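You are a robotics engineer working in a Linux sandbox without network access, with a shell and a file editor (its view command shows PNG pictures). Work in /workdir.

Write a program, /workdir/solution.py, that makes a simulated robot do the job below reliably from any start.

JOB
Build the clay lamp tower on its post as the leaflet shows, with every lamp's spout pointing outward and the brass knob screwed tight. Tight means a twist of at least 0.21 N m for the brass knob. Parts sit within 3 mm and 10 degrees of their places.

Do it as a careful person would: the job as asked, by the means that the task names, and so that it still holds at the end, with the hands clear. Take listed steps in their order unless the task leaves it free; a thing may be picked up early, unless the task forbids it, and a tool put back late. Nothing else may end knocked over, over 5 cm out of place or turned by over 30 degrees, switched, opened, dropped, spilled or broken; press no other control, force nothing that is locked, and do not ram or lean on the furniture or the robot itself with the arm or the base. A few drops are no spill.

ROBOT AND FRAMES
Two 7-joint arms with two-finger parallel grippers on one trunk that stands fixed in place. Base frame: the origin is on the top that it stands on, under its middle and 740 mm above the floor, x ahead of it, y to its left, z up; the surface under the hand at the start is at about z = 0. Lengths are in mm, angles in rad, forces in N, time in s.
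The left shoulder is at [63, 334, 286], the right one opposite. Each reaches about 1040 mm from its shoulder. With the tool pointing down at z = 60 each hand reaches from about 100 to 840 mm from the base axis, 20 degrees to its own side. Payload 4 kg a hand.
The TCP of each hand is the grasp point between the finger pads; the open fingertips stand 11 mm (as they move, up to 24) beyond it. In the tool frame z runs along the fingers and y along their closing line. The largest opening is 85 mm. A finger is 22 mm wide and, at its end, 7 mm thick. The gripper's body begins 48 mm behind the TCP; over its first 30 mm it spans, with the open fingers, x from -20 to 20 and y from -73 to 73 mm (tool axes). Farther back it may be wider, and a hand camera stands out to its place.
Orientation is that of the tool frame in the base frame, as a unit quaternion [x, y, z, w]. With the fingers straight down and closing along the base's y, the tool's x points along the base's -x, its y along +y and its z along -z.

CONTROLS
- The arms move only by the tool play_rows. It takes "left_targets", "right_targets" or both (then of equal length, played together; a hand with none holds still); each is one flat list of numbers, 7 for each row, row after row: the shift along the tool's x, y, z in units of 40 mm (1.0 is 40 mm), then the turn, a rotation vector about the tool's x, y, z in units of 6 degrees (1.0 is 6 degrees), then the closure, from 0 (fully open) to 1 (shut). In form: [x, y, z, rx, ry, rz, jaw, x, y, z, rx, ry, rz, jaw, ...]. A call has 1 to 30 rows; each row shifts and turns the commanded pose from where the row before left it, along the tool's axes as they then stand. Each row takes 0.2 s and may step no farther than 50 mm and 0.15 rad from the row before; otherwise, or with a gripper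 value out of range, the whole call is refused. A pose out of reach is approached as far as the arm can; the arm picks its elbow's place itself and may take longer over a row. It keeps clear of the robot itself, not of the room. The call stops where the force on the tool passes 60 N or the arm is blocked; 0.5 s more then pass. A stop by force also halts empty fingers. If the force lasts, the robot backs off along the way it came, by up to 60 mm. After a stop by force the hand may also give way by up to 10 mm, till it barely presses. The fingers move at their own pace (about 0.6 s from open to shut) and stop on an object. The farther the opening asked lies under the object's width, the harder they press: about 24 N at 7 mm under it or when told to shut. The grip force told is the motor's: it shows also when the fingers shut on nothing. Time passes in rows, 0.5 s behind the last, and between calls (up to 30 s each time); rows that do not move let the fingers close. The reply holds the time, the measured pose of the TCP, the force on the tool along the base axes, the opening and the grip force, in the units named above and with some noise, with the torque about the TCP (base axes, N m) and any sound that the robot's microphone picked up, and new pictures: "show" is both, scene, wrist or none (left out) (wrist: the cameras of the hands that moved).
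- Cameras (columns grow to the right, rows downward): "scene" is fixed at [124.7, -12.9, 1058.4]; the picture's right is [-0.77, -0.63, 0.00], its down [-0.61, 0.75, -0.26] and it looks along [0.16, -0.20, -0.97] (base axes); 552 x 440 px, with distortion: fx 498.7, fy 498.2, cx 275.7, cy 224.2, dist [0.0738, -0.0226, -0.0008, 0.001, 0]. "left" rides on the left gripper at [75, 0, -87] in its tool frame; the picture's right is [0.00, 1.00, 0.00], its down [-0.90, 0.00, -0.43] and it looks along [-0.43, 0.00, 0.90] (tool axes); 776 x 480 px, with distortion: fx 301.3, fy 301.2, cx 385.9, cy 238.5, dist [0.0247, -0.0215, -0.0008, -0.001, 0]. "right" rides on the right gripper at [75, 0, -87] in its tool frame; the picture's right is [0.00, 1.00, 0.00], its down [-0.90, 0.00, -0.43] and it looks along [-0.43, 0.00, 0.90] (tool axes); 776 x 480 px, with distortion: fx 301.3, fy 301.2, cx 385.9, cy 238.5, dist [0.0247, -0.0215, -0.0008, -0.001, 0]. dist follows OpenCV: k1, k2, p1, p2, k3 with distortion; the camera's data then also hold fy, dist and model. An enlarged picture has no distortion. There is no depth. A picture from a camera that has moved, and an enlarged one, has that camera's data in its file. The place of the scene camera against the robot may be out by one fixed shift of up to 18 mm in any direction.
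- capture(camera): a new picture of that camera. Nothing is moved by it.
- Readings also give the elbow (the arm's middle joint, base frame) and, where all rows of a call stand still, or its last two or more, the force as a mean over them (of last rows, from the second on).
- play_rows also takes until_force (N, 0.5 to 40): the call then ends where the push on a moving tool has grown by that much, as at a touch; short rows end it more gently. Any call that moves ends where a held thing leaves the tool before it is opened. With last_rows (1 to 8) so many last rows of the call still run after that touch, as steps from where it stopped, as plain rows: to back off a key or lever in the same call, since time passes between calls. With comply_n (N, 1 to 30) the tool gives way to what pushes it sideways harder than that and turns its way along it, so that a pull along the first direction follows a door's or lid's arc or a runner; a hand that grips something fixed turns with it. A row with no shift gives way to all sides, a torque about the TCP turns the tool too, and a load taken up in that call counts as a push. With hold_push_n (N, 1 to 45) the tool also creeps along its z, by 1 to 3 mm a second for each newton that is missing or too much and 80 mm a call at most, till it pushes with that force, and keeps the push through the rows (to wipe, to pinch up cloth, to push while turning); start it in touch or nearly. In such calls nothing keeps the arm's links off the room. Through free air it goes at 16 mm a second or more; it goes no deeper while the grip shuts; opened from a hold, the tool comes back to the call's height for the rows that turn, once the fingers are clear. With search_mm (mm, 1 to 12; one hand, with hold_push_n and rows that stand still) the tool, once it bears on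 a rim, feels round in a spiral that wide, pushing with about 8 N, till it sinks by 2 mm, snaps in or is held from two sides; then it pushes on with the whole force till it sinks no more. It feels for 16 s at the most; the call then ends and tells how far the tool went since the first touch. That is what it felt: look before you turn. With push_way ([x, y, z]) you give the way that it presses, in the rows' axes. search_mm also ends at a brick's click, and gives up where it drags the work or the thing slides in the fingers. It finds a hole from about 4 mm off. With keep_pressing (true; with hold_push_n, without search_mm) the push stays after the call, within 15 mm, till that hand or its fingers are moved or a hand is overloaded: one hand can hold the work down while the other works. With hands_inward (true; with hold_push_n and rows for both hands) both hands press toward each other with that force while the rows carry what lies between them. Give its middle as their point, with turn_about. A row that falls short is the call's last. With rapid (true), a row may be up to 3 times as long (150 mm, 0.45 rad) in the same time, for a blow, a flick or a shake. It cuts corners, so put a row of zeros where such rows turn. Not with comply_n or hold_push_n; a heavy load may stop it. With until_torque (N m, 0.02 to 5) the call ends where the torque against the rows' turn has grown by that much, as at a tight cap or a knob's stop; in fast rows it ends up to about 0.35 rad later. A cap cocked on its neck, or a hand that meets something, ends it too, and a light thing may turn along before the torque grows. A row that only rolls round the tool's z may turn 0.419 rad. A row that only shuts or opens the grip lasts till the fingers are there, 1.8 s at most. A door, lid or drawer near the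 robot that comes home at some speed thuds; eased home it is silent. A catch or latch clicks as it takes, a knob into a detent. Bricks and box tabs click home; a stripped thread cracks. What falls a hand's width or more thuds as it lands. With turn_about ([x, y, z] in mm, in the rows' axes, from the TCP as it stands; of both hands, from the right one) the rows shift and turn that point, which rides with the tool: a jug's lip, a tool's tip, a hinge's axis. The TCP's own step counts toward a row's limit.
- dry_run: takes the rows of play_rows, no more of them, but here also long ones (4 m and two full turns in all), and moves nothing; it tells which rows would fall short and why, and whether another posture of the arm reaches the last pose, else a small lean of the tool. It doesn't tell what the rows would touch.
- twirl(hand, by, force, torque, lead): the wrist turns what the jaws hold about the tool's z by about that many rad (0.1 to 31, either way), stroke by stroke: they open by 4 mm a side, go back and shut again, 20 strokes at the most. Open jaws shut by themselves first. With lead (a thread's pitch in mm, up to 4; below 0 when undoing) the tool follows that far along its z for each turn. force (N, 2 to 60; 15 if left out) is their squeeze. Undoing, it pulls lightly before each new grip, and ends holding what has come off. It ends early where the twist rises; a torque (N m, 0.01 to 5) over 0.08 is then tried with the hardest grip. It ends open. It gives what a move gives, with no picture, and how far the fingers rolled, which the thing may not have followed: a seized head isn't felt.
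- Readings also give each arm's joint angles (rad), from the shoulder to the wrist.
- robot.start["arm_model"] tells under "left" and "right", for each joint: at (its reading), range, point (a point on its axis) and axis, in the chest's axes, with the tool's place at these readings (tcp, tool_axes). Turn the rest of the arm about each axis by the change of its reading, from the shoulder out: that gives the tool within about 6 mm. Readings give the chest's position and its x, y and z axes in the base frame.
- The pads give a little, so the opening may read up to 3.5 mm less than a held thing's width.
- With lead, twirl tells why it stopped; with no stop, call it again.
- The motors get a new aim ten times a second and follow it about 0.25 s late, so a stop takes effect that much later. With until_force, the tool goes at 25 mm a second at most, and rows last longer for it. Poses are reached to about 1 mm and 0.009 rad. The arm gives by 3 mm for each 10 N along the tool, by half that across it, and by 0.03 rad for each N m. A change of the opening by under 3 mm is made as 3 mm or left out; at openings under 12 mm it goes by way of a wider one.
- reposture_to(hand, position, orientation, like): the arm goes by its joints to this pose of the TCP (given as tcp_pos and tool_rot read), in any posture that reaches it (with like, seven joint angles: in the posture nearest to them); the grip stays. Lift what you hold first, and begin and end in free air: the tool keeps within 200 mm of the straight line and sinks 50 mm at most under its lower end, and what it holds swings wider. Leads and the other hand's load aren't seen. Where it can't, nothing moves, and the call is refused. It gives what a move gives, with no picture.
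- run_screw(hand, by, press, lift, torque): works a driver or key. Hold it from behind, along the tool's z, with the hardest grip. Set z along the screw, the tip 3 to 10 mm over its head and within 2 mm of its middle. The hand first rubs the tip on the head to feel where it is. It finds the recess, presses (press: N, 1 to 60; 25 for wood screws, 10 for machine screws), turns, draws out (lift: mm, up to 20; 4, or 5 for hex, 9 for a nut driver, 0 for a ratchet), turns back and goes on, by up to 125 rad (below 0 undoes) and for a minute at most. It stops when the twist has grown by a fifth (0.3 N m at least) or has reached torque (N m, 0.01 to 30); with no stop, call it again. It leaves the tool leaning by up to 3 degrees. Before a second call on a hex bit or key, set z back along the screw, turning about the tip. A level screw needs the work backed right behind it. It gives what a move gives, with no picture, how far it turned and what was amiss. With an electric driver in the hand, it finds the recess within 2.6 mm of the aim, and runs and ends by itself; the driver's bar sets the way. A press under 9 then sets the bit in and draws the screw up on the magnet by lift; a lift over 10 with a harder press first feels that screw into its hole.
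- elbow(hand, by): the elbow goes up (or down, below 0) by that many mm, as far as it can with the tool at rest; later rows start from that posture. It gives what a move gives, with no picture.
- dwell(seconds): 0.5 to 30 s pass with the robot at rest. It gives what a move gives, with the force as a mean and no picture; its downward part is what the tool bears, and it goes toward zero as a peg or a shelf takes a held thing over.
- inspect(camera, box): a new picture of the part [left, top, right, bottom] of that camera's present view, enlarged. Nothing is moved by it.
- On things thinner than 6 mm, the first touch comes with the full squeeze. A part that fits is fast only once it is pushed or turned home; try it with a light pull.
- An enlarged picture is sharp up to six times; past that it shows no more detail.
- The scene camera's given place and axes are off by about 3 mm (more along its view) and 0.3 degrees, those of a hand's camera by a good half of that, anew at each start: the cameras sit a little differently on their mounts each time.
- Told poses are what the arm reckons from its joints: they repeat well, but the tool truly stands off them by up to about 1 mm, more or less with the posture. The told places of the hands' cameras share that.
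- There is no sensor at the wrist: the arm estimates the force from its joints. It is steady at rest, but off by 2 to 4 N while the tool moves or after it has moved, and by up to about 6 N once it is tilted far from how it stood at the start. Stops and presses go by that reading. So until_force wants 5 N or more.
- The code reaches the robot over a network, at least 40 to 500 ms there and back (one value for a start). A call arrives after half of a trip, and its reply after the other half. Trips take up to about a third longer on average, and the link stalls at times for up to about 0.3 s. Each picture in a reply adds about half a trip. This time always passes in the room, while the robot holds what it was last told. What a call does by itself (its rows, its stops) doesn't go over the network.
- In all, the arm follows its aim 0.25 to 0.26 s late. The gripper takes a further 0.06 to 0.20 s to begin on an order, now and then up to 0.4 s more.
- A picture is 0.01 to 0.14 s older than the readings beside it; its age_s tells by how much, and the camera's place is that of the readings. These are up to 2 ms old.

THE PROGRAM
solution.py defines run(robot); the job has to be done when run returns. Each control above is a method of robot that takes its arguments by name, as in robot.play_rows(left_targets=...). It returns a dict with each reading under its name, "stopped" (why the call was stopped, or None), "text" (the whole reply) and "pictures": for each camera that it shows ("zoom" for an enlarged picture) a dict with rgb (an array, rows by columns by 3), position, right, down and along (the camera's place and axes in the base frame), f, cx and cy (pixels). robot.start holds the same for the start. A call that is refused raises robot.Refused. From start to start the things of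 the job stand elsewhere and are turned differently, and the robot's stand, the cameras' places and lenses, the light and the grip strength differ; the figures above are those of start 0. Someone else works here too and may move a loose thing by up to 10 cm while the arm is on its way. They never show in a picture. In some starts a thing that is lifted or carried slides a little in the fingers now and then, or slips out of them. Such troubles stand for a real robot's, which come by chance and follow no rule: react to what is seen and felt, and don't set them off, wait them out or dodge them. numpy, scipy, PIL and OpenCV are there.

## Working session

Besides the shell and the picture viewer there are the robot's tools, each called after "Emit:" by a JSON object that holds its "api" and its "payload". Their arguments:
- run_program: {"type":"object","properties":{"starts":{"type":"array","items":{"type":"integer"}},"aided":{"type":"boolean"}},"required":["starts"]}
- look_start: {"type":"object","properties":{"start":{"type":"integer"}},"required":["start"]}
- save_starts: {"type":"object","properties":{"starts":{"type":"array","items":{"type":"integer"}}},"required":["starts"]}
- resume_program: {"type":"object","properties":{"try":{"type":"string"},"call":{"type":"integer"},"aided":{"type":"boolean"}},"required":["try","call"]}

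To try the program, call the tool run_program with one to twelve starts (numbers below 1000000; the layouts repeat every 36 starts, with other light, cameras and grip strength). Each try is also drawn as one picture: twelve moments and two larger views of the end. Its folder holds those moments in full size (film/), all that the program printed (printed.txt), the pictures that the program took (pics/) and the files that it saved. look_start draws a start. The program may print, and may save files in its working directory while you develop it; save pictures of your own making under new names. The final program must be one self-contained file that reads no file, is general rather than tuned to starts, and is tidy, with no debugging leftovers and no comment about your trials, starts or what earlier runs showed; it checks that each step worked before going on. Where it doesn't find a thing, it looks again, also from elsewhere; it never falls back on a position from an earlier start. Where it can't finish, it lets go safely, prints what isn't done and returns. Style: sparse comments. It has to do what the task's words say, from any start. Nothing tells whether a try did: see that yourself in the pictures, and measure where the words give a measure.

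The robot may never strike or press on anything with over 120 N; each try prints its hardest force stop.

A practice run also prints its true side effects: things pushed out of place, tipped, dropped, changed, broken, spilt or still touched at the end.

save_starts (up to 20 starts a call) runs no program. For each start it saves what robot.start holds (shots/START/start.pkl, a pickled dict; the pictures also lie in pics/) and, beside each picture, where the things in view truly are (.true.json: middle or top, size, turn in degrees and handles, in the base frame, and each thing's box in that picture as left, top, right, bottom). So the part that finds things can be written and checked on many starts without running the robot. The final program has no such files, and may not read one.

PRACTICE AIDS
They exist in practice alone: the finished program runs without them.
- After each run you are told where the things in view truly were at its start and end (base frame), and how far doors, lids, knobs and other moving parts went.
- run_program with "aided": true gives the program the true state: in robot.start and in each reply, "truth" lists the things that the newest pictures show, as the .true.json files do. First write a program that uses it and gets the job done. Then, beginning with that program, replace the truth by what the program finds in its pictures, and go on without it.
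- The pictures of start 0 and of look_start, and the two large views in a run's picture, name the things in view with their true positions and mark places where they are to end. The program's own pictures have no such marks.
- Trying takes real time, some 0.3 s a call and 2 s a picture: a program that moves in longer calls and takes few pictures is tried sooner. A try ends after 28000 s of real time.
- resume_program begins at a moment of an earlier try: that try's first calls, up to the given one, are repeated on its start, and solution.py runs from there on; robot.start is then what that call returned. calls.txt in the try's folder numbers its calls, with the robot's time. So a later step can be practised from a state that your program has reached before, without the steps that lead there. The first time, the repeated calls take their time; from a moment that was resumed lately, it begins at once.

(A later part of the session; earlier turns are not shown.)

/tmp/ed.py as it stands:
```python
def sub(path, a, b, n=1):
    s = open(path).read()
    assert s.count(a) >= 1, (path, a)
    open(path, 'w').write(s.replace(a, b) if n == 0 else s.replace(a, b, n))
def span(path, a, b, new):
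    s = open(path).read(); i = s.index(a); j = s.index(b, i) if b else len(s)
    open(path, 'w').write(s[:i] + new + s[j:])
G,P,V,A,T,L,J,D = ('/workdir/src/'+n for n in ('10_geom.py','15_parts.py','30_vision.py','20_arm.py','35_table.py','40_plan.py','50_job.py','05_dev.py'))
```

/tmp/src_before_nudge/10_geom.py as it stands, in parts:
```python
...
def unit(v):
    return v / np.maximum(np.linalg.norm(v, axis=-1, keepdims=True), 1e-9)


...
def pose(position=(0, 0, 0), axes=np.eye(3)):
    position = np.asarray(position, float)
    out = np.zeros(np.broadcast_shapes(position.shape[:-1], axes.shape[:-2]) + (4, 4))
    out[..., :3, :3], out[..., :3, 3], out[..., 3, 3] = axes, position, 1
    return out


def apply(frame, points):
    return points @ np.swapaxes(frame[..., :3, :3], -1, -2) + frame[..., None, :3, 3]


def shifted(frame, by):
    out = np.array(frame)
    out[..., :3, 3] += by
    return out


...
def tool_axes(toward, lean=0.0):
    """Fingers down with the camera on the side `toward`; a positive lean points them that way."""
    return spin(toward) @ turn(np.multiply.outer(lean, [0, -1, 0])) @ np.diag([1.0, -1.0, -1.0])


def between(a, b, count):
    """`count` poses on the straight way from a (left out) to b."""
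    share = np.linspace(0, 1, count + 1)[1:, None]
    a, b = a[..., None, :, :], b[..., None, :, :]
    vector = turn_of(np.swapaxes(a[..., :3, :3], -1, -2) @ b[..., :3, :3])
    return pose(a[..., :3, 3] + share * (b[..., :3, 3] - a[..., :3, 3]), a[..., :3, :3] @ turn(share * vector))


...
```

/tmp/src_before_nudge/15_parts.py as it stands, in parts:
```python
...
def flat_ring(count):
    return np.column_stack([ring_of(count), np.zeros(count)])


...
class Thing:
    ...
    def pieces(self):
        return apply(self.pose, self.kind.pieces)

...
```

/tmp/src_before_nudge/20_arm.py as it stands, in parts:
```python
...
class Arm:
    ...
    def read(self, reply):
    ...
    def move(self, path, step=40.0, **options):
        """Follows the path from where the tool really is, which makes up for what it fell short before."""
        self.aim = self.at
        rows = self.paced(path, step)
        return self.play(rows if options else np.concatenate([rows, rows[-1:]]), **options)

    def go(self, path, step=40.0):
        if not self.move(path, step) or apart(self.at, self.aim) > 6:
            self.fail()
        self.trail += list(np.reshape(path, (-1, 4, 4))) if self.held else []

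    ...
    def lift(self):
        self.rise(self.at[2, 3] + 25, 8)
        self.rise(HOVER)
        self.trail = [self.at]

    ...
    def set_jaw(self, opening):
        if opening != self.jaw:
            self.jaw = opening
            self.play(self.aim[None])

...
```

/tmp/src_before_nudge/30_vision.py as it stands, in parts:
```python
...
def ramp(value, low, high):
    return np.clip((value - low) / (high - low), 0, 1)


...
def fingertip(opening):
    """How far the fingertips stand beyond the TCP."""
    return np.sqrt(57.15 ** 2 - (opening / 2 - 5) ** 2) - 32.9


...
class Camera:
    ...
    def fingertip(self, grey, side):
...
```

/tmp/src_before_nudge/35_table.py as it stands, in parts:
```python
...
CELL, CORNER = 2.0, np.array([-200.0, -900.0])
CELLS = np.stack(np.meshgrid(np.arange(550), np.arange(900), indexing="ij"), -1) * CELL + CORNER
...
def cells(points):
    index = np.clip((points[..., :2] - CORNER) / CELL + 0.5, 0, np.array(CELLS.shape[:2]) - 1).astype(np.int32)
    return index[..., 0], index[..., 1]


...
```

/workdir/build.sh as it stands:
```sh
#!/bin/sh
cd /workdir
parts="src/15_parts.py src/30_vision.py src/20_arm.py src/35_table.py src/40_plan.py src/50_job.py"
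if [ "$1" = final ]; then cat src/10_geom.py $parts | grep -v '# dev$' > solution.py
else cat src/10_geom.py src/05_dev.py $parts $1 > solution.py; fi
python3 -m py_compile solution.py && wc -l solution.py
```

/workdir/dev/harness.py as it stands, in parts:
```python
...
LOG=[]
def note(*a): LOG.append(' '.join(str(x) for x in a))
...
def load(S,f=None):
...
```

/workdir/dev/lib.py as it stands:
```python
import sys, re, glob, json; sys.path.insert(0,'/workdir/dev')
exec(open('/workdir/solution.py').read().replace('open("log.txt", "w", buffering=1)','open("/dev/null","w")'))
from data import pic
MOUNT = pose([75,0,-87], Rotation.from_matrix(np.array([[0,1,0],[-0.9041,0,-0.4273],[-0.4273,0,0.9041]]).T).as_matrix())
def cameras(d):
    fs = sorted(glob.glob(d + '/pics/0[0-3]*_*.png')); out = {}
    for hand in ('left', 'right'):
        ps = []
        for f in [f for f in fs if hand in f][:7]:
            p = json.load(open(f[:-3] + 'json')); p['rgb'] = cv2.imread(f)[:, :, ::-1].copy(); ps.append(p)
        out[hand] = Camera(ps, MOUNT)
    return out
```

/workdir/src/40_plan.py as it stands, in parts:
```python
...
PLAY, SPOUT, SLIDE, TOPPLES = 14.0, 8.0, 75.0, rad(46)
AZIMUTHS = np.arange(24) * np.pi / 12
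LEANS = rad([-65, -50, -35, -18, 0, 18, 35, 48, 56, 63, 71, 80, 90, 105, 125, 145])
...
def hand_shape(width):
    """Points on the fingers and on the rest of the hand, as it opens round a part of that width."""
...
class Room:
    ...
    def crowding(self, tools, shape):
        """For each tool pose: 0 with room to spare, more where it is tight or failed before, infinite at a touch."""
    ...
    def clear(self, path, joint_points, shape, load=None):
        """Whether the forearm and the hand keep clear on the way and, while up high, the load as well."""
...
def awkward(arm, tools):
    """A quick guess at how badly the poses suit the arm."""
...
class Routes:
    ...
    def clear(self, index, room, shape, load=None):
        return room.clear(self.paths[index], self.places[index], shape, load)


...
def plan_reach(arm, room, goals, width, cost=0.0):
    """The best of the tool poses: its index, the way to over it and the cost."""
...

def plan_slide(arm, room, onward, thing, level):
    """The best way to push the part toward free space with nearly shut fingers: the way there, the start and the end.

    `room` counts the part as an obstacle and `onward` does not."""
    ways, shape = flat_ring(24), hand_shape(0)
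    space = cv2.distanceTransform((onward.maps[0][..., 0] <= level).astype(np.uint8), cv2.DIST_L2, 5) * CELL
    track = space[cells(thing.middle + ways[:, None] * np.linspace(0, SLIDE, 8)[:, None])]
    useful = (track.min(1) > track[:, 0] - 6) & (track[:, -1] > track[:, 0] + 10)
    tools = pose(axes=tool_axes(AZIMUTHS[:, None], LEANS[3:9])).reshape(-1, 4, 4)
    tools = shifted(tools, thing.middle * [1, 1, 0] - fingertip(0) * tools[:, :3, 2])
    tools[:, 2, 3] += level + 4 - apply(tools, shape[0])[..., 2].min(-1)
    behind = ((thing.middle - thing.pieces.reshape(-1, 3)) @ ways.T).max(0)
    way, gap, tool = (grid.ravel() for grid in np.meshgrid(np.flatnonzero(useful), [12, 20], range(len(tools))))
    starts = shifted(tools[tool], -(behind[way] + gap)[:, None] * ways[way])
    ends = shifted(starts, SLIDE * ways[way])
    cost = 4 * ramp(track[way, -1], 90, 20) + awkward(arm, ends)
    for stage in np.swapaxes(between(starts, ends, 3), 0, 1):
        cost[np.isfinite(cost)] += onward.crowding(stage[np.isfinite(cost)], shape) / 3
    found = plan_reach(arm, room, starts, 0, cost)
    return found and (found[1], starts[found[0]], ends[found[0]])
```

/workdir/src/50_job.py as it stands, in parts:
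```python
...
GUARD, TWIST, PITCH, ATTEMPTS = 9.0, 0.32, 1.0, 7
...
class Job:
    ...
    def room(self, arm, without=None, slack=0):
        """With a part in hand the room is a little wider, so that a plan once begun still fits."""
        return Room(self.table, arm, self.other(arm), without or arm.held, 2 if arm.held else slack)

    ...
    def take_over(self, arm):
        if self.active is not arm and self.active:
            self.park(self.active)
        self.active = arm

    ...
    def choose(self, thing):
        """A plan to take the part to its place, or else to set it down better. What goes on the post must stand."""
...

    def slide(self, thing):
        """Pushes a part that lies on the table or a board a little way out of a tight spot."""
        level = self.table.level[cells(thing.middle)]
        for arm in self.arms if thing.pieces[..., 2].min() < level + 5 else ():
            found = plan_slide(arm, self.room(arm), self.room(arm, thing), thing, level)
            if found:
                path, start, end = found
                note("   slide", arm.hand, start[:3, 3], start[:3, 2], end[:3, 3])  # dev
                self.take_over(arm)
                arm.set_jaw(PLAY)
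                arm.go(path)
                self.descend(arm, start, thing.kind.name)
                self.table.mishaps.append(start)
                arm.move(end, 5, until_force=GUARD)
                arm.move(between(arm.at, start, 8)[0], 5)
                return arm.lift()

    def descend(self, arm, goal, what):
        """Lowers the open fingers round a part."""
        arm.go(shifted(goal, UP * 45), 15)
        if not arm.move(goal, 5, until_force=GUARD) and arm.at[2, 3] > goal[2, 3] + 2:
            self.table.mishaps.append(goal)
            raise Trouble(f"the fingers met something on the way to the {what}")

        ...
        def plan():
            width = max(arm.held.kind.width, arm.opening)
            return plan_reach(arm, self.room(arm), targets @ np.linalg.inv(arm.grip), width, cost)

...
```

```bash
cd /workdir && grep -v "still there\|unwind\|->" runs/040_start159/log.txt | cut -c1-200; ls runs/040_start159/*.pkl
```

```text
  959    look brass knob [50. 50.  0.]
  962    look brass knob [ 100. -100.    0.]
  962    examine brass knob m0.61 n87 err [0.4 1.3 0.2] tilt 116/115 dyaw 0.0 #13
  974 TROUBLE there is no way to take the brass knob where it lay
 1009    whole tower [ 0.7  0.5 -0.5] 0.9989858801269651
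 1009 survey: 15 things; offsets [2.2 0.8 1.1] [-0.4 -0.3  1. ] real 70
 1018    look brass knob [50.  0.  0.]
 1021    look brass knob [ 150. -150.    0.]
 1021    examine brass knob m0.95 n56 err [0.9 0.3 0.8] tilt 122/115 dyaw 0.0 #59
 1033    slide left [  94.9 -245.9   26.2] [-0.2 -0.7 -0.7] [ 147.9 -298.9   26.2]
 1058 TROUBLE there is no way to take the brass knob where it lay
 1107    whole tower [ 0.  -0.3 -0.5] 1.0502393068893736
 1107 survey: 15 things; offsets [2.2 0.8 1.1] [-0.4 -0.3  1. ] real 167
 1107    off: brass knob [ 135.1 -341.6    6.1] err [-3.9  2.4 -4.9] tilt 118/114 dyaw 0.0
 1116    look brass knob [ 50. -50.   0.]
 1119    look brass knob [ 200. -100.   50.]
 1119    examine brass knob m0.61 n86 err [0.2 1.4 0.2] tilt 114/114 dyaw 0.0 #120
 1133    slide left [ 141.9 -286.1   24.9] [-0.6 -0.6 -0.6] [ 161.3 -358.6   24.9]
 1160 TROUBLE there is no way to take the brass knob where it lay
 1208    whole tower [-0.2 -0.1 -0.6] 1.0911455506172378
 1208 survey: 15 things; offsets [2.2 0.8 1.1] [-0.4 -0.3  1. ] real 264
 1208    off: brass knob [ 157.4 -407.6    2.5] err [-0.6 -0.6 -8.5] tilt 127/114 dyaw 0.0
 1217    look brass knob [50. 50.  0.]
 1220    look brass knob [150. -50.   0.]
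 1220    examine brass knob m0.45 n88 err [0.7 1.1 0.3] tilt 114/114 dyaw 0.0 #182
 1226    no reach left 2 2 2 [-0.5 -0.   0.5  1.8  0.   1.3  1. ]
 1226    no reach left 2 2 2 [-0.5 -0.   0.5  1.8  0.   1.3  1. ]
 1229    no reach left 2 2 2 [-0.5 -0.   0.5  1.8  0.   1.3  1. ]
 1229    no reach left 6 6 6 [-0.5 -0.   0.5  1.8  0.   1.3  1. ]
 1229    no reach right 1 1 1 [-0.3  0.4 -0.2  1.3  0.1  1.4  0.1]
 1232    no reach left 6 6 6 [-0.5 -0.   0.5  1.8  0.   1.3  1. ]
 1232    no reach right 1 1 1 [-0.4  0.1 -0.2  1.7  0.   1.3  0.1]
 1232    no reach left 864 0 0 [-0.5 -0.   0.5  1.8  0.   1.3  1. ]
 1232    no reach right 864 0 0 [-0.4  0.1 -0.2  1.7  0.   1.3  0.1]
 1232 TROUBLE there is no way to take the brass knob where it lay
 1266    whole tower [ 0.1  0.3 -0.5] 1.0159925061968407
 1266 survey: 15 things; offsets [2.2 0.8 1.1] [-0.4 -0.3  1. ] real 321
 1266    off: brass knob [ 154.9 -405.5    5.1] err [-3.1  1.5 -5.9] tilt 120/114 dyaw 0.0
 1275    look brass knob [0. 0. 0.]
 1277    look brass knob [150.   0.   0.]
 1277    examine brass knob m0.52 n90 err [0.8 1.  0.4] tilt 114/114 dyaw 0.0 #228
 1288    no reach left 2 2 2 [-0.7 -0.   0.3  1.8  0.   1.3  1. ]
 1288    no reach left 6 6 6 [-0.7 -0.   0.3  1.8  0.   1.3  1. ]
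 1288    no reach right 1 1 1 [-0.2  0.4 -0.   1.3  0.   1.4  0.2]
 1291    no reach left 5 5 5 [-0.7 -0.   0.3  1.8  0.   1.3  1. ]
 1291    no reach right 1 1 1 [-0.2  0.1 -0.   1.7  0.   1.3  0.2]
 1291    no reach left 864 0 0 [-0.7 -0.   0.3  1.8  0.   1.3  1. ]
 1291    no reach right 864 0 0 [-0.2  0.1 -0.   1.7  0.   1.3  0.2]
 1291 TROUBLE there is no way to take the brass knob where it lay
 1326    whole tower [-0.1 -0.3 -0.5] 1.0004495039619696
 1326 survey: 15 things; offsets [2.2 0.8 1.1] [-0.4 -0.3  1. ] real 375
 1326    off: brass knob [ 154.3 -405.2    4.8] err [-3.7  1.8 -6.2] tilt 121/114 dyaw 0.0
 1335    look brass knob [0. 0. 0.]
 1338    look brass knob [150.  50.   0.]
 1338    examine brass knob m0.71 n89 err [0.8 1.2 0.3] tilt 114/114 dyaw 0.0 #275
 1348    no reach left 2 2 2 [-0.5 -0.   0.5  1.8  0.   1.3  1. ]
 1348    no reach left 6 6 6 [-0.5 -0.   0.5  1.8  0.   1.3  1. ]
 1348    no reach right 1 1 1 [-0.2  0.4 -0.1  1.3  0.1  1.5  0.1]
 1350    no reach left 3 3 3 [-0.5 -0.   0.5  1.8  0.   1.3  1. ]
 1350    no reach right 1 1 1 [-0.3  0.1 -0.1  1.7  0.   1.3  0.1]
 1350    no reach left 864 0 0 [-0.5 -0.   0.5  1.8  0.   1.3  1. ]
 1350    no reach right 864 0 0 [-0.3  0.1 -0.1  1.7  0.   1.3  0.1]
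 1350 TROUBLE there is no way to take the brass knob where it lay
 1385    whole tower [ 0.   0.  -0.5] 1.0617598256999314
 1385 survey: 15 things; offsets [2.2 0.8 1.1] [-0.4 -0.3  1. ] real 429
 1385    off: brass knob [ 157.4 -406.6    4. ] err [-0.6  0.4 -7. ] tilt 125/114 dyaw 0.0
 1394    look brass knob [ 50. -50.   0.]
 1397    look brass knob [  0. 100.   0.]
 1397    examine brass knob m0.91 n89 err [0.5 1.2 0.2] tilt 114/114 dyaw 0.0 #321
 1404    no reach left 2 2 2 [-0.5 -0.   0.5  1.8  0.   1.3  1. ]
 1404    no reach left 2 2 2 [-0.5 -0.   0.5  1.8  0.   1.3  1. ]
 1407    no reach left 2 2 2 [-0.5 -0.   0.5  1.8  0.   1.3  1. ]
 1407    no reach left 6 6 6 [-0.5 -0.   0.5  1.8  0.   1.3  1. ]
 1407    no reach right 1 1 1 [-0.1  0.4  0.   1.3 -0.   1.4  0.2]
 1410    no reach left 6 6 6 [-0.5 -0.   0.5  1.8  0.   1.3  1. ]
 1410    no reach right 1 1 1 [-0.2  0.1  0.   1.7  0.   1.3  0.2]
 1410    no reach left 864 0 0 [-0.5 -0.   0.5  1.8  0.   1.3  1. ]
 1410    no reach right 864 0 0 [-0.2  0.1  0.   1.7  0.   1.3  0.2]
 1410 TROUBLE there is no way to take the brass knob where it lay
runs/040_start159/state_0013.pkl
runs/040_start159/state_0059.pkl
runs/040_start159/state_0120.pkl
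runs/040_start159/state_0182.pkl
runs/040_start159/state_0228.pkl
runs/040_start159/state_0275.pkl
runs/040_start159/state_0321.pkl
```

View /workdir/runs/040_start159/film.png

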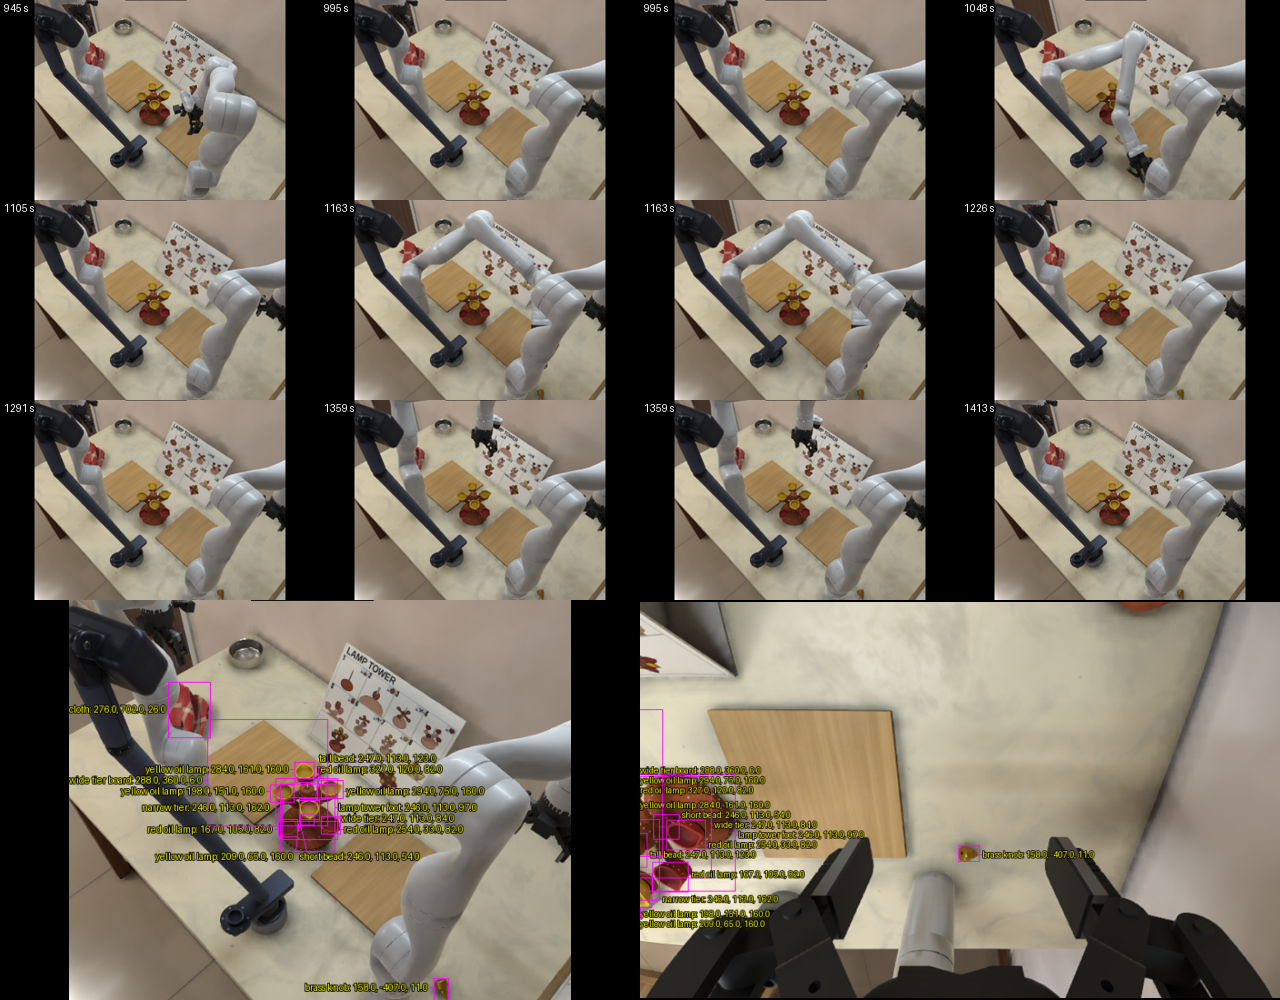

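```bash
cd /workdir && python3 - <<'E'
exec(open('/tmp/ed.py').read())
span(L,'def plan_slide',None,'''def plan_slide(arm, room, onward, thing, level, home):
    """How to push the part toward free space near `home` with nearly shut fingers: the way there, start and end.

    `room` counts the part as an obstacle and `onward` does not."""
    ways, shape = flat_ring(24), hand_shape(0)
    behind = ((thing.middle - thing.pieces.reshape(-1, 3)) @ ways.T).max(0)
    track = cells(thing.middle + ways[:, None] * np.linspace(0, SLIDE, 8)[:, None])
    space = cv2.distanceTransform((onward.maps[0][..., 0] <= level).astype(np.uint8), cv2.DIST_L2, 5)[track] * CELL
    bother = 4 * ramp(space, 60, 15) + np.linalg.norm(CELLS[track] - home, axis=-1) / 20
    useful = (space.min(1) > np.minimum(space[:, 0], behind.max()) - 6) & (bother[:, -1] < bother[:, 0] + 1)
    tools = pose(axes=tool_axes(AZIMUTHS[:, None], LEANS[3:10])).reshape(-1, 4, 4)
    tools = shifted(tools, thing.middle * [1, 1, 0] - fingertip(0) * tools[:, :3, 2])
    tools[:, 2, 3] += level + 4 - apply(tools, shape[0])[..., 2].min(-1)
    way, gap, tool = (grid.ravel() for grid in np.meshgrid(np.flatnonzero(useful), [12, 22, 36], range(len(tools))))
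    starts = shifted(tools[tool], -(behind[way] + gap)[:, None] * ways[way])
    ends = shifted(tools[tool], (SLIDE - behind[way] - 8)[:, None] * ways[way])
    cost = bother[way, -1] + gap / 20 + awkward(arm, starts) + awkward(arm, ends)
    for stage in np.swapaxes(between(starts, ends, 3), 0, 1):
        cost[np.isfinite(cost)] += onward.crowding(stage[np.isfinite(cost)], shape) / 3
    found = plan_reach(arm, room, starts, 0, cost)
    return found and (found[2], arm, found[1], starts[found[0]], ends[found[0]])
''')
span(J,'    def slide(self','    def descend','''    def slide(self, thing):
        """Pushes a part that lies on the table or a board a little way out of a tight spot."""
        level, home = self.table.level[cells(thing.middle)], [370, self.centre[1]]
        plans = [plan_slide(arm, self.room(arm), self.room(arm, thing), thing, level, home) for arm in self.arms]
        if any(plans) and thing.pieces[..., 2].min() < level + 5:
            _, arm, path, start, end = min(filter(None, plans), key=lambda plan: plan[0])
            note("   slide", arm.hand, start[:3, 3], start[:3, 2], end[:3, 3])  # dev
            self.take_over(arm)
            arm.set_jaw(PLAY)
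            arm.go(path)
            self.descend(arm, start, thing.kind.name)
            self.table.mishaps.append(start)
            arm.move(end, 5, until_force=GUARD)
            arm.move(between(arm.at, start, 8)[0], 5)
            arm.lift()

''')
E
./build.sh && cat > /tmp/t1.py <<'E'
exec(open('/workdir/dev/harness.py').read())
import time
np.set_printoptions(linewidth=250,precision=1,suppress=True)
for n in ('0059','0120','0182'):
    job=load(15,'/workdir/runs/040_start159/state_%s.pkl'%n); th=job.thing
    job.active=min(job.arms,key=lambda a:a.at[2,3]); job.attempt=1
    for k in range(4):
        LOG.clear(); t=time.time()
        try:
            p=job.choose(th); print(n,k,th.middle,'PLAN',p.arm.hand,round(p.cost,1)); break
        except Trouble as e:
            s=[l for l in LOG if 'slide' in l]; print(n,k,th.middle,s,round(time.time()-t,1))
            if not s: break
            v=np.array([[float(x) for x in g.split()] for g in re.findall(r'\[(.*?)\]',s[0])]); th.pose=shifted(th.pose,unit(v[2]-v[0])*SLIDE)
E
OMP_NUM_THREADS=1 python3 /tmp/t1.py
```

```text
1901 solution.py
0059 0 [ 121.9 -294.7   11.8] ['   slide right [ 164.2 -332.4   26.2] [-0.6 -0.4 -0.7] [ 112.7 -243.2   26.2]'] 5.8
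0059 1 [  84.4 -229.8   11.8] PLAN left 12.0
0120 0 [ 139.2 -342.6   11.2] ['   slide left [ 139.9 -285.7   26.2] [-0.5 -0.5 -0.7] [ 163.  -371.6   26.2]'] 5.2
0120 1 [ 158.6 -415.    11.2] [] 5.2
0182 0 [ 158.7 -405.9   11.3] [] 5.2
```

```bash
cd /workdir && ./build.sh /tmp/probe.py
```

```text
1938 solution.py
```

Emit:
{"api": "resume_program", "payload": {"try": "038_start159", "call": 720, "aided": true}}

```text
start 159: the program ran to its end; ended at 1508 s after 279 calls; force stops 0; side effects: none; picture: runs/041_start159/film.png
truly, at the start (base frame, mm): lamp tower foot middle [247.0, 112.0, 97.0], turned -175.0 degrees; short bead middle [419.0, 160.0, 14.0], turned -31.0 degrees; wide tier middle [333.0, 395.0, 28.0], turned -45.0 degrees; red oil lamp middle [189.0, 259.0, 25.0], turned -75.0 degrees; red oil lamp middle [184.0, 341.0, 25.0], turned -110.0 degrees; red oil lamp middle [188.0, 420.0, 25.0], turned -60.0 degrees; red oil lamp middle [279.0, 256.0, 25.0], turned -100.0 degrees; tall bead middle [362.0, -7.0, 35.0], turned -85.0 degrees; narrow tier middle [385.0, -207.0, 28.0], turned -164.0 degrees; yellow oil lamp middle [170.0, -32.0, 25.0], turned -32.0 degrees; yellow oil lamp middle [184.0, -118.0, 25.0], turned -110.0 degrees; yellow oil lamp middle [153.0, -202.0, 25.0], turned -36.0 degrees; yellow oil lamp middle [282.0, -53.0, 25.0], turned 82.0 degrees; brass knob middle [154.0, -274.0, 27.0], turned -96.0 degrees; wide tier board middle [288.0, 360.0, 6.0], turned -90.0 degrees; leaflet middle [576.0, 149.0, 133.0], turned -92.0 degrees
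truly, at the end (base frame, mm): lamp tower foot middle [246.0, 113.0, 97.0], turned -175.0 degrees; short bead middle [246.0, 113.0, 54.0], turned -1.0 degrees; wide tier middle [247.0, 113.0, 84.0], turned -175.0 degrees; red oil lamp middle [254.0, 34.0, 81.0], turned 5.0 degrees; red oil lamp middle [167.0, 105.0, 81.0], turned -83.0 degrees; red oil lamp middle [327.0, 120.0, 81.0], turned 94.0 degrees; red oil lamp middle [240.0, 193.0, 81.0], turned -176.0 degrees; tall bead middle [247.0, 113.0, 123.0], turned -85.0 degrees; narrow tier middle [246.0, 113.0, 162.0], turned -83.0 degrees; yellow oil lamp middle [198.0, 151.0, 159.0], turned -130.0 degrees; yellow oil lamp middle [284.0, 161.0, 159.0], turned 142.0 degrees; yellow oil lamp middle [209.0, 66.0, 159.0], turned -39.0 degrees; yellow oil lamp middle [294.0, 75.0, 159.0], turned 52.0 degrees; brass knob middle [246.0, 113.0, 199.0], turned 100.0 degrees; cloth middle [276.0, 702.0, 26.0], its own corners [[273.0, 703.0, 1.0], [233.0, 795.0, 10.0], [225.0, 652.0, 16.0], [221.0, 599.0, 1.0]], 20% lying open; wide tier board middle [288.0, 360.0, 6.0], turned -90.0 degrees
Trouble: there is no way to take the brass knob where it lay
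Trouble: there is no way to take the brass knob where it lay
```

```bash
cd /workdir && grep -v "still there\|unwind\|->\|look " runs/041_start159/log.txt | cut -c1-180; ./build.sh final; awk 'length>120' solution.py | wc -l; grep -n "note(\|# dev\|check(\|LAST_TWIST" solution.py; python3 -m pyflakes solution.py 2>&1 | head
```

```text
  962    examine brass knob m0.57 n87 err [0.5 1.3 0.2] tilt 116/115 dyaw 0.0 #13
  974 TROUBLE there is no way to take the brass knob where it lay
 1008    whole tower [ 0.6  0.2 -0.5] 1.0038730252792696
 1008 survey: 15 things; offsets [2.2 0.8 1.1] [-0.4 -0.3  1. ] real 60
 1020    examine brass knob m0.96 n58 err [0.7 0.5 0.2] tilt 120/115 dyaw 0.0 #59
 1033    slide right [ 164.3 -332.5   26.2] [-0.6 -0.4 -0.7] [ 112.8 -243.3   26.2]
 1047    elbow right off [-12.9  34.6  -8. ] wall 238 [ 0.5  0.8  0.2  2.3  0.   0.9 -2.9] [ 0.7  0.8  0.4  2.3 -0.1  0.9 -2.7] #70
 1054    elbow right off [-25.8  30.7 -10.3] wall 375 [ 0.9  0.9  0.2  2.3 -0.3  0.9 -2.9] [ 1.   0.9  0.4  2.3 -0.5  0.9 -2.7] #72
 1060 TROUBLE there is no way to take the brass knob where it lay
 1110    whole tower [ 0.3 -0.2 -0.4] 1.0268871484041457
 1110 survey: 15 things; offsets [2.2 0.8 1.1] [-0.4 -0.3  1. ] real 154
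 1110    off: brass knob [  75.6 -265.8   14.2] err [-12.4   5.2  -0.8] tilt 108/90 dyaw 0.0
 1122    examine brass knob m0.62 n95 err [-0.   0.7 -0.2] tilt 92/90 dyaw 0.0 #125
 1122    no reach left 4 4 4 [-0.8 -0.   0.2  1.8  0.   1.3  1. ]
 1129    no reach left 4 4 4 [-0.8 -0.   0.2  1.8  0.   1.3  1. ]
 1129 plan brass knob right cost 13.8 SHIFT w42 tilt 92 lean 180 az -135 z 21 | world slant 45 toward 59
 1136    confirm d[-0.8  0.2  0.8] r[0. 0. 0.] brass knob m0.60 n52 err [-0.4 -0.3 -0.2] tilt 92/90 dyaw 0.0 #133
 1141    confirm d[-0.8  0.6  0.8] r[-0.1 -0.  -0.1] brass knob m0.81 n49 err [-0.1 -0.5 -0.3] tilt 92/90 dyaw 0.0 #136
 1143    gripped 42.0 24.1 [ 1.4 -0.3 -0.6] [-1.4  0.2  0. ]
 1149    elbow right off [ 347.3   16.8 -332.8] wall 224 [ 0.7  0.2 -0.3  2.2 -0.   1.6 -0. ] [ 0.2  1.4 -1.6  2.3  0.6  1.5 -1.4] #139
 1151    follow 0.92 n900 d[-0.4  0.1  0.7] r[-0.6 -2.2  0.5] err [-0.1 -0.6 -0.2] tilt 94/93 dyaw 0.0 #142
 1156    elbow right off [-14.  -11.   20.4] wall 168 [ 0.   1.  -2.   1.9  0.9  1.7 -1.3] [ 0.   1.  -1.9  1.9  0.9  1.7 -1.2] #144
 1156    set down at [242.8 -47.5  27.4] tilt 92
 1156    follow 0.78 n900 d[-0.1 -0.1 -0.6] r[-0.1  0.   0.8] err [ 0.   0.7 -0.4] tilt 92/90 dyaw 0.0 #145
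 1161    over the mouth [ 0.3  0.1 14.1] [-0.3  0.2  0.1] [-1.2 -0.8 -1.4]
 1165    lowered [ 0.  -0.5 -0.1] [ 0.1 -0.   0.1] [-1.5 -1.3  2.5] 42.0
 1182    examine brass knob m0.23 n93 err [-0.3  1.3 -0.1] tilt 91/90 dyaw 0.0 #164
 1182 plan brass knob right cost 2.1 SHIFT w30 tilt 91 lean 63 az 0 z 21 | world slant 28 toward -45
 1191    confirm d[-0.2 -0.2  0.1] r[-0. -0. -0.] brass knob m0.41 n46 err [-0.3  1.6 -0.2] tilt 91/90 dyaw 0.0 #170
 1196    confirm d[-0.1  0.1  0.1] r[-0.1  0.  -0.1] brass knob m1.15 n36 err [-0.4  1.3 -0.2] tilt 91/90 dyaw 0.0 #173
 1198    gripped 29.0 23.5 [0.7 0.9 0.6] [-2.4 -1.3  0. ]
 1202    follow 0.56 n900 d[-0.5 -0.5 -0.6] r[-0.1 -0.1 -0.6] err [-1.2  1.7 -0.5] tilt 91/90 dyaw 0.0 #177
 1209    set down at [370. 360.  12.] tilt 0
 1209    follow 0.55 n900 d[-1.3  0.9 -1.9] r[-0.6 -0.  -2.5] err [-0.1  2.3 -1.2] tilt 1/1 dyaw 0.0 #180
 1215    over the mouth [ 0.6  0.7 14. ] [-0.   0.1  0.2] [-1.9 -1.2 -1. ]
 1219    lowered [ 0.1 -0.2 -1.3] [ 0.1 -0.3 -0.2] [ 0.  -0.3 -1.2] 28.7
 1246    examine brass knob m0.58 n71 err [ 0.4  1.9 -0. ] tilt 0/0 dyaw 0.0 #201
 1246 plan brass knob left cost 1.6 direct tilt 0 lean 0 az -75 z 28 | world slant 0 toward 22
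 1254    confirm d[-0.5  0.4  0. ] r[ 0. -0.  0.] brass knob m0.60 n38 err [ 0.1  1.4 -0. ] tilt 0/0 dyaw 0.0 #206
 1258    confirm d[-0.9  0.9 -0. ] r[0. 0. 0.] brass knob m0.34 n42 err [-0.1  0.7  0. ] tilt 0/0 dyaw 0.0 #209
 1261    gripped 29.7 24.1 [ 0.3 -0.2  0.3] [0.4 1.9 1. ]
 1273    tower d[-0.6 -0.  -0.3] r1.2 narrow tier m0.54 n183 err [ 0.1  1.2 -0.3] tilt 0/0 dyaw -0.4 #221
 1275    follow 0.68 n900 d[ 0.8 -0.3 -0.4] r[ 0.4  0.4 -0.4] err [-1.1  1.5 -0.1] tilt 1/0 dyaw 0.0 #224
 1280    over the mouth [-0.   0.5 16.2] [ 0.1 -0.1  0. ] [-0.9  1.2  0.2]
 1284    lowered [-0.  -0.2  0.6] [ 0.  -0.  -0.1] [0.9 0.6 1.7] 29.0
 1290    verify d[-0.5 -0.5 -0.2] r[-0.  -0.  -6.6] brass knob m0.16 n32 err [-0.4  0.7 -1.2] tilt 0/0 dyaw 0.0 #237
 1296    tower d[ 0.2 -0.2 -0.5] r0.1 narrow tier m0.55 n185 err [ 0.2  1.  -0.5] tilt 0/0 dyaw -0.3 #246
 1303    KNOB before excess 0 foot -175.0
 1370    twirl None [  0.6  -1.  210.1] 44.8 [ 0.3  0.7 -0.6] 16.755
 1444    twirl None [  0.7  -0.6 208.2] 44.4 [-0.1  0.2  1.3] 16.232
 1485    twirl the twist at the wrist rose to the torque asked for [  0.4  -0.9 207.3] 44.4 [ 1.6  1.7 -0.1] 4.957
 1485    KNOB twirled excess 18 foot -175.0
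 1492    stopped: the torque grew by the amount asked; the commanded pose is n [246.6 113.7 207.1] [1.8 1.7 0.9] 29.0
 1492    wring False 2.6 29.0 0.559
 1493    KNOB after excess 18 foot -175.0
 1501    tight [246.  114.4 177.7] brass knob m0.66 n67 err [ 0.   1.4 -0.3] tilt 0/0 dyaw 0.0 #275
1753 solution.py
0
python3.13: No module named pyflakes
```

```bash
cd /workdir && grep -n "def knob_angle" -A12 src/05_dev.py; cp solution.py final_042.py; python3 - <<'E'
import ast,re
s=open('/workdir/solution.py').read(); t=ast.parse(s)
names=[n.name for n in ast.walk(t) if isinstance(n,(ast.FunctionDef,ast.ClassDef))]
for n in t.body:
    if isinstance(n,ast.Assign):
        names+=[x.id for tg in n.targets for x in ast.walk(tg) if isinstance(x,ast.Name)]
print([n for n in names if len(re.findall(r'\b'+n+r'\b',s))<2])
print([l for l in s.splitlines() if '#' in l and '-----' not in l])
E
```

```text
98:def knob_angle(job, arm, tag):
99-    t = {x["name"]: x.get("yaw") for x in job.robot.capture(camera=arm.hand).get("truth") or []}
100-    if "brass knob" in t and "lamp tower foot" in t:
101-        rel = t["lamp tower foot"] - t["brass knob"]
102-        if tag == "before": _state.setdefault("rel0", rel)
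103-        note("   KNOB", tag, "excess %.0f" % np.degrees(wrap(rad(rel - _state.get("rel0", 0)))), "foot", t["lamp tower foot"])
104-    else: note("   KNOB", tag, list(t))
['run']
['            # Past a load, little shows of the foot: that counts for less than what was seen before.']
```

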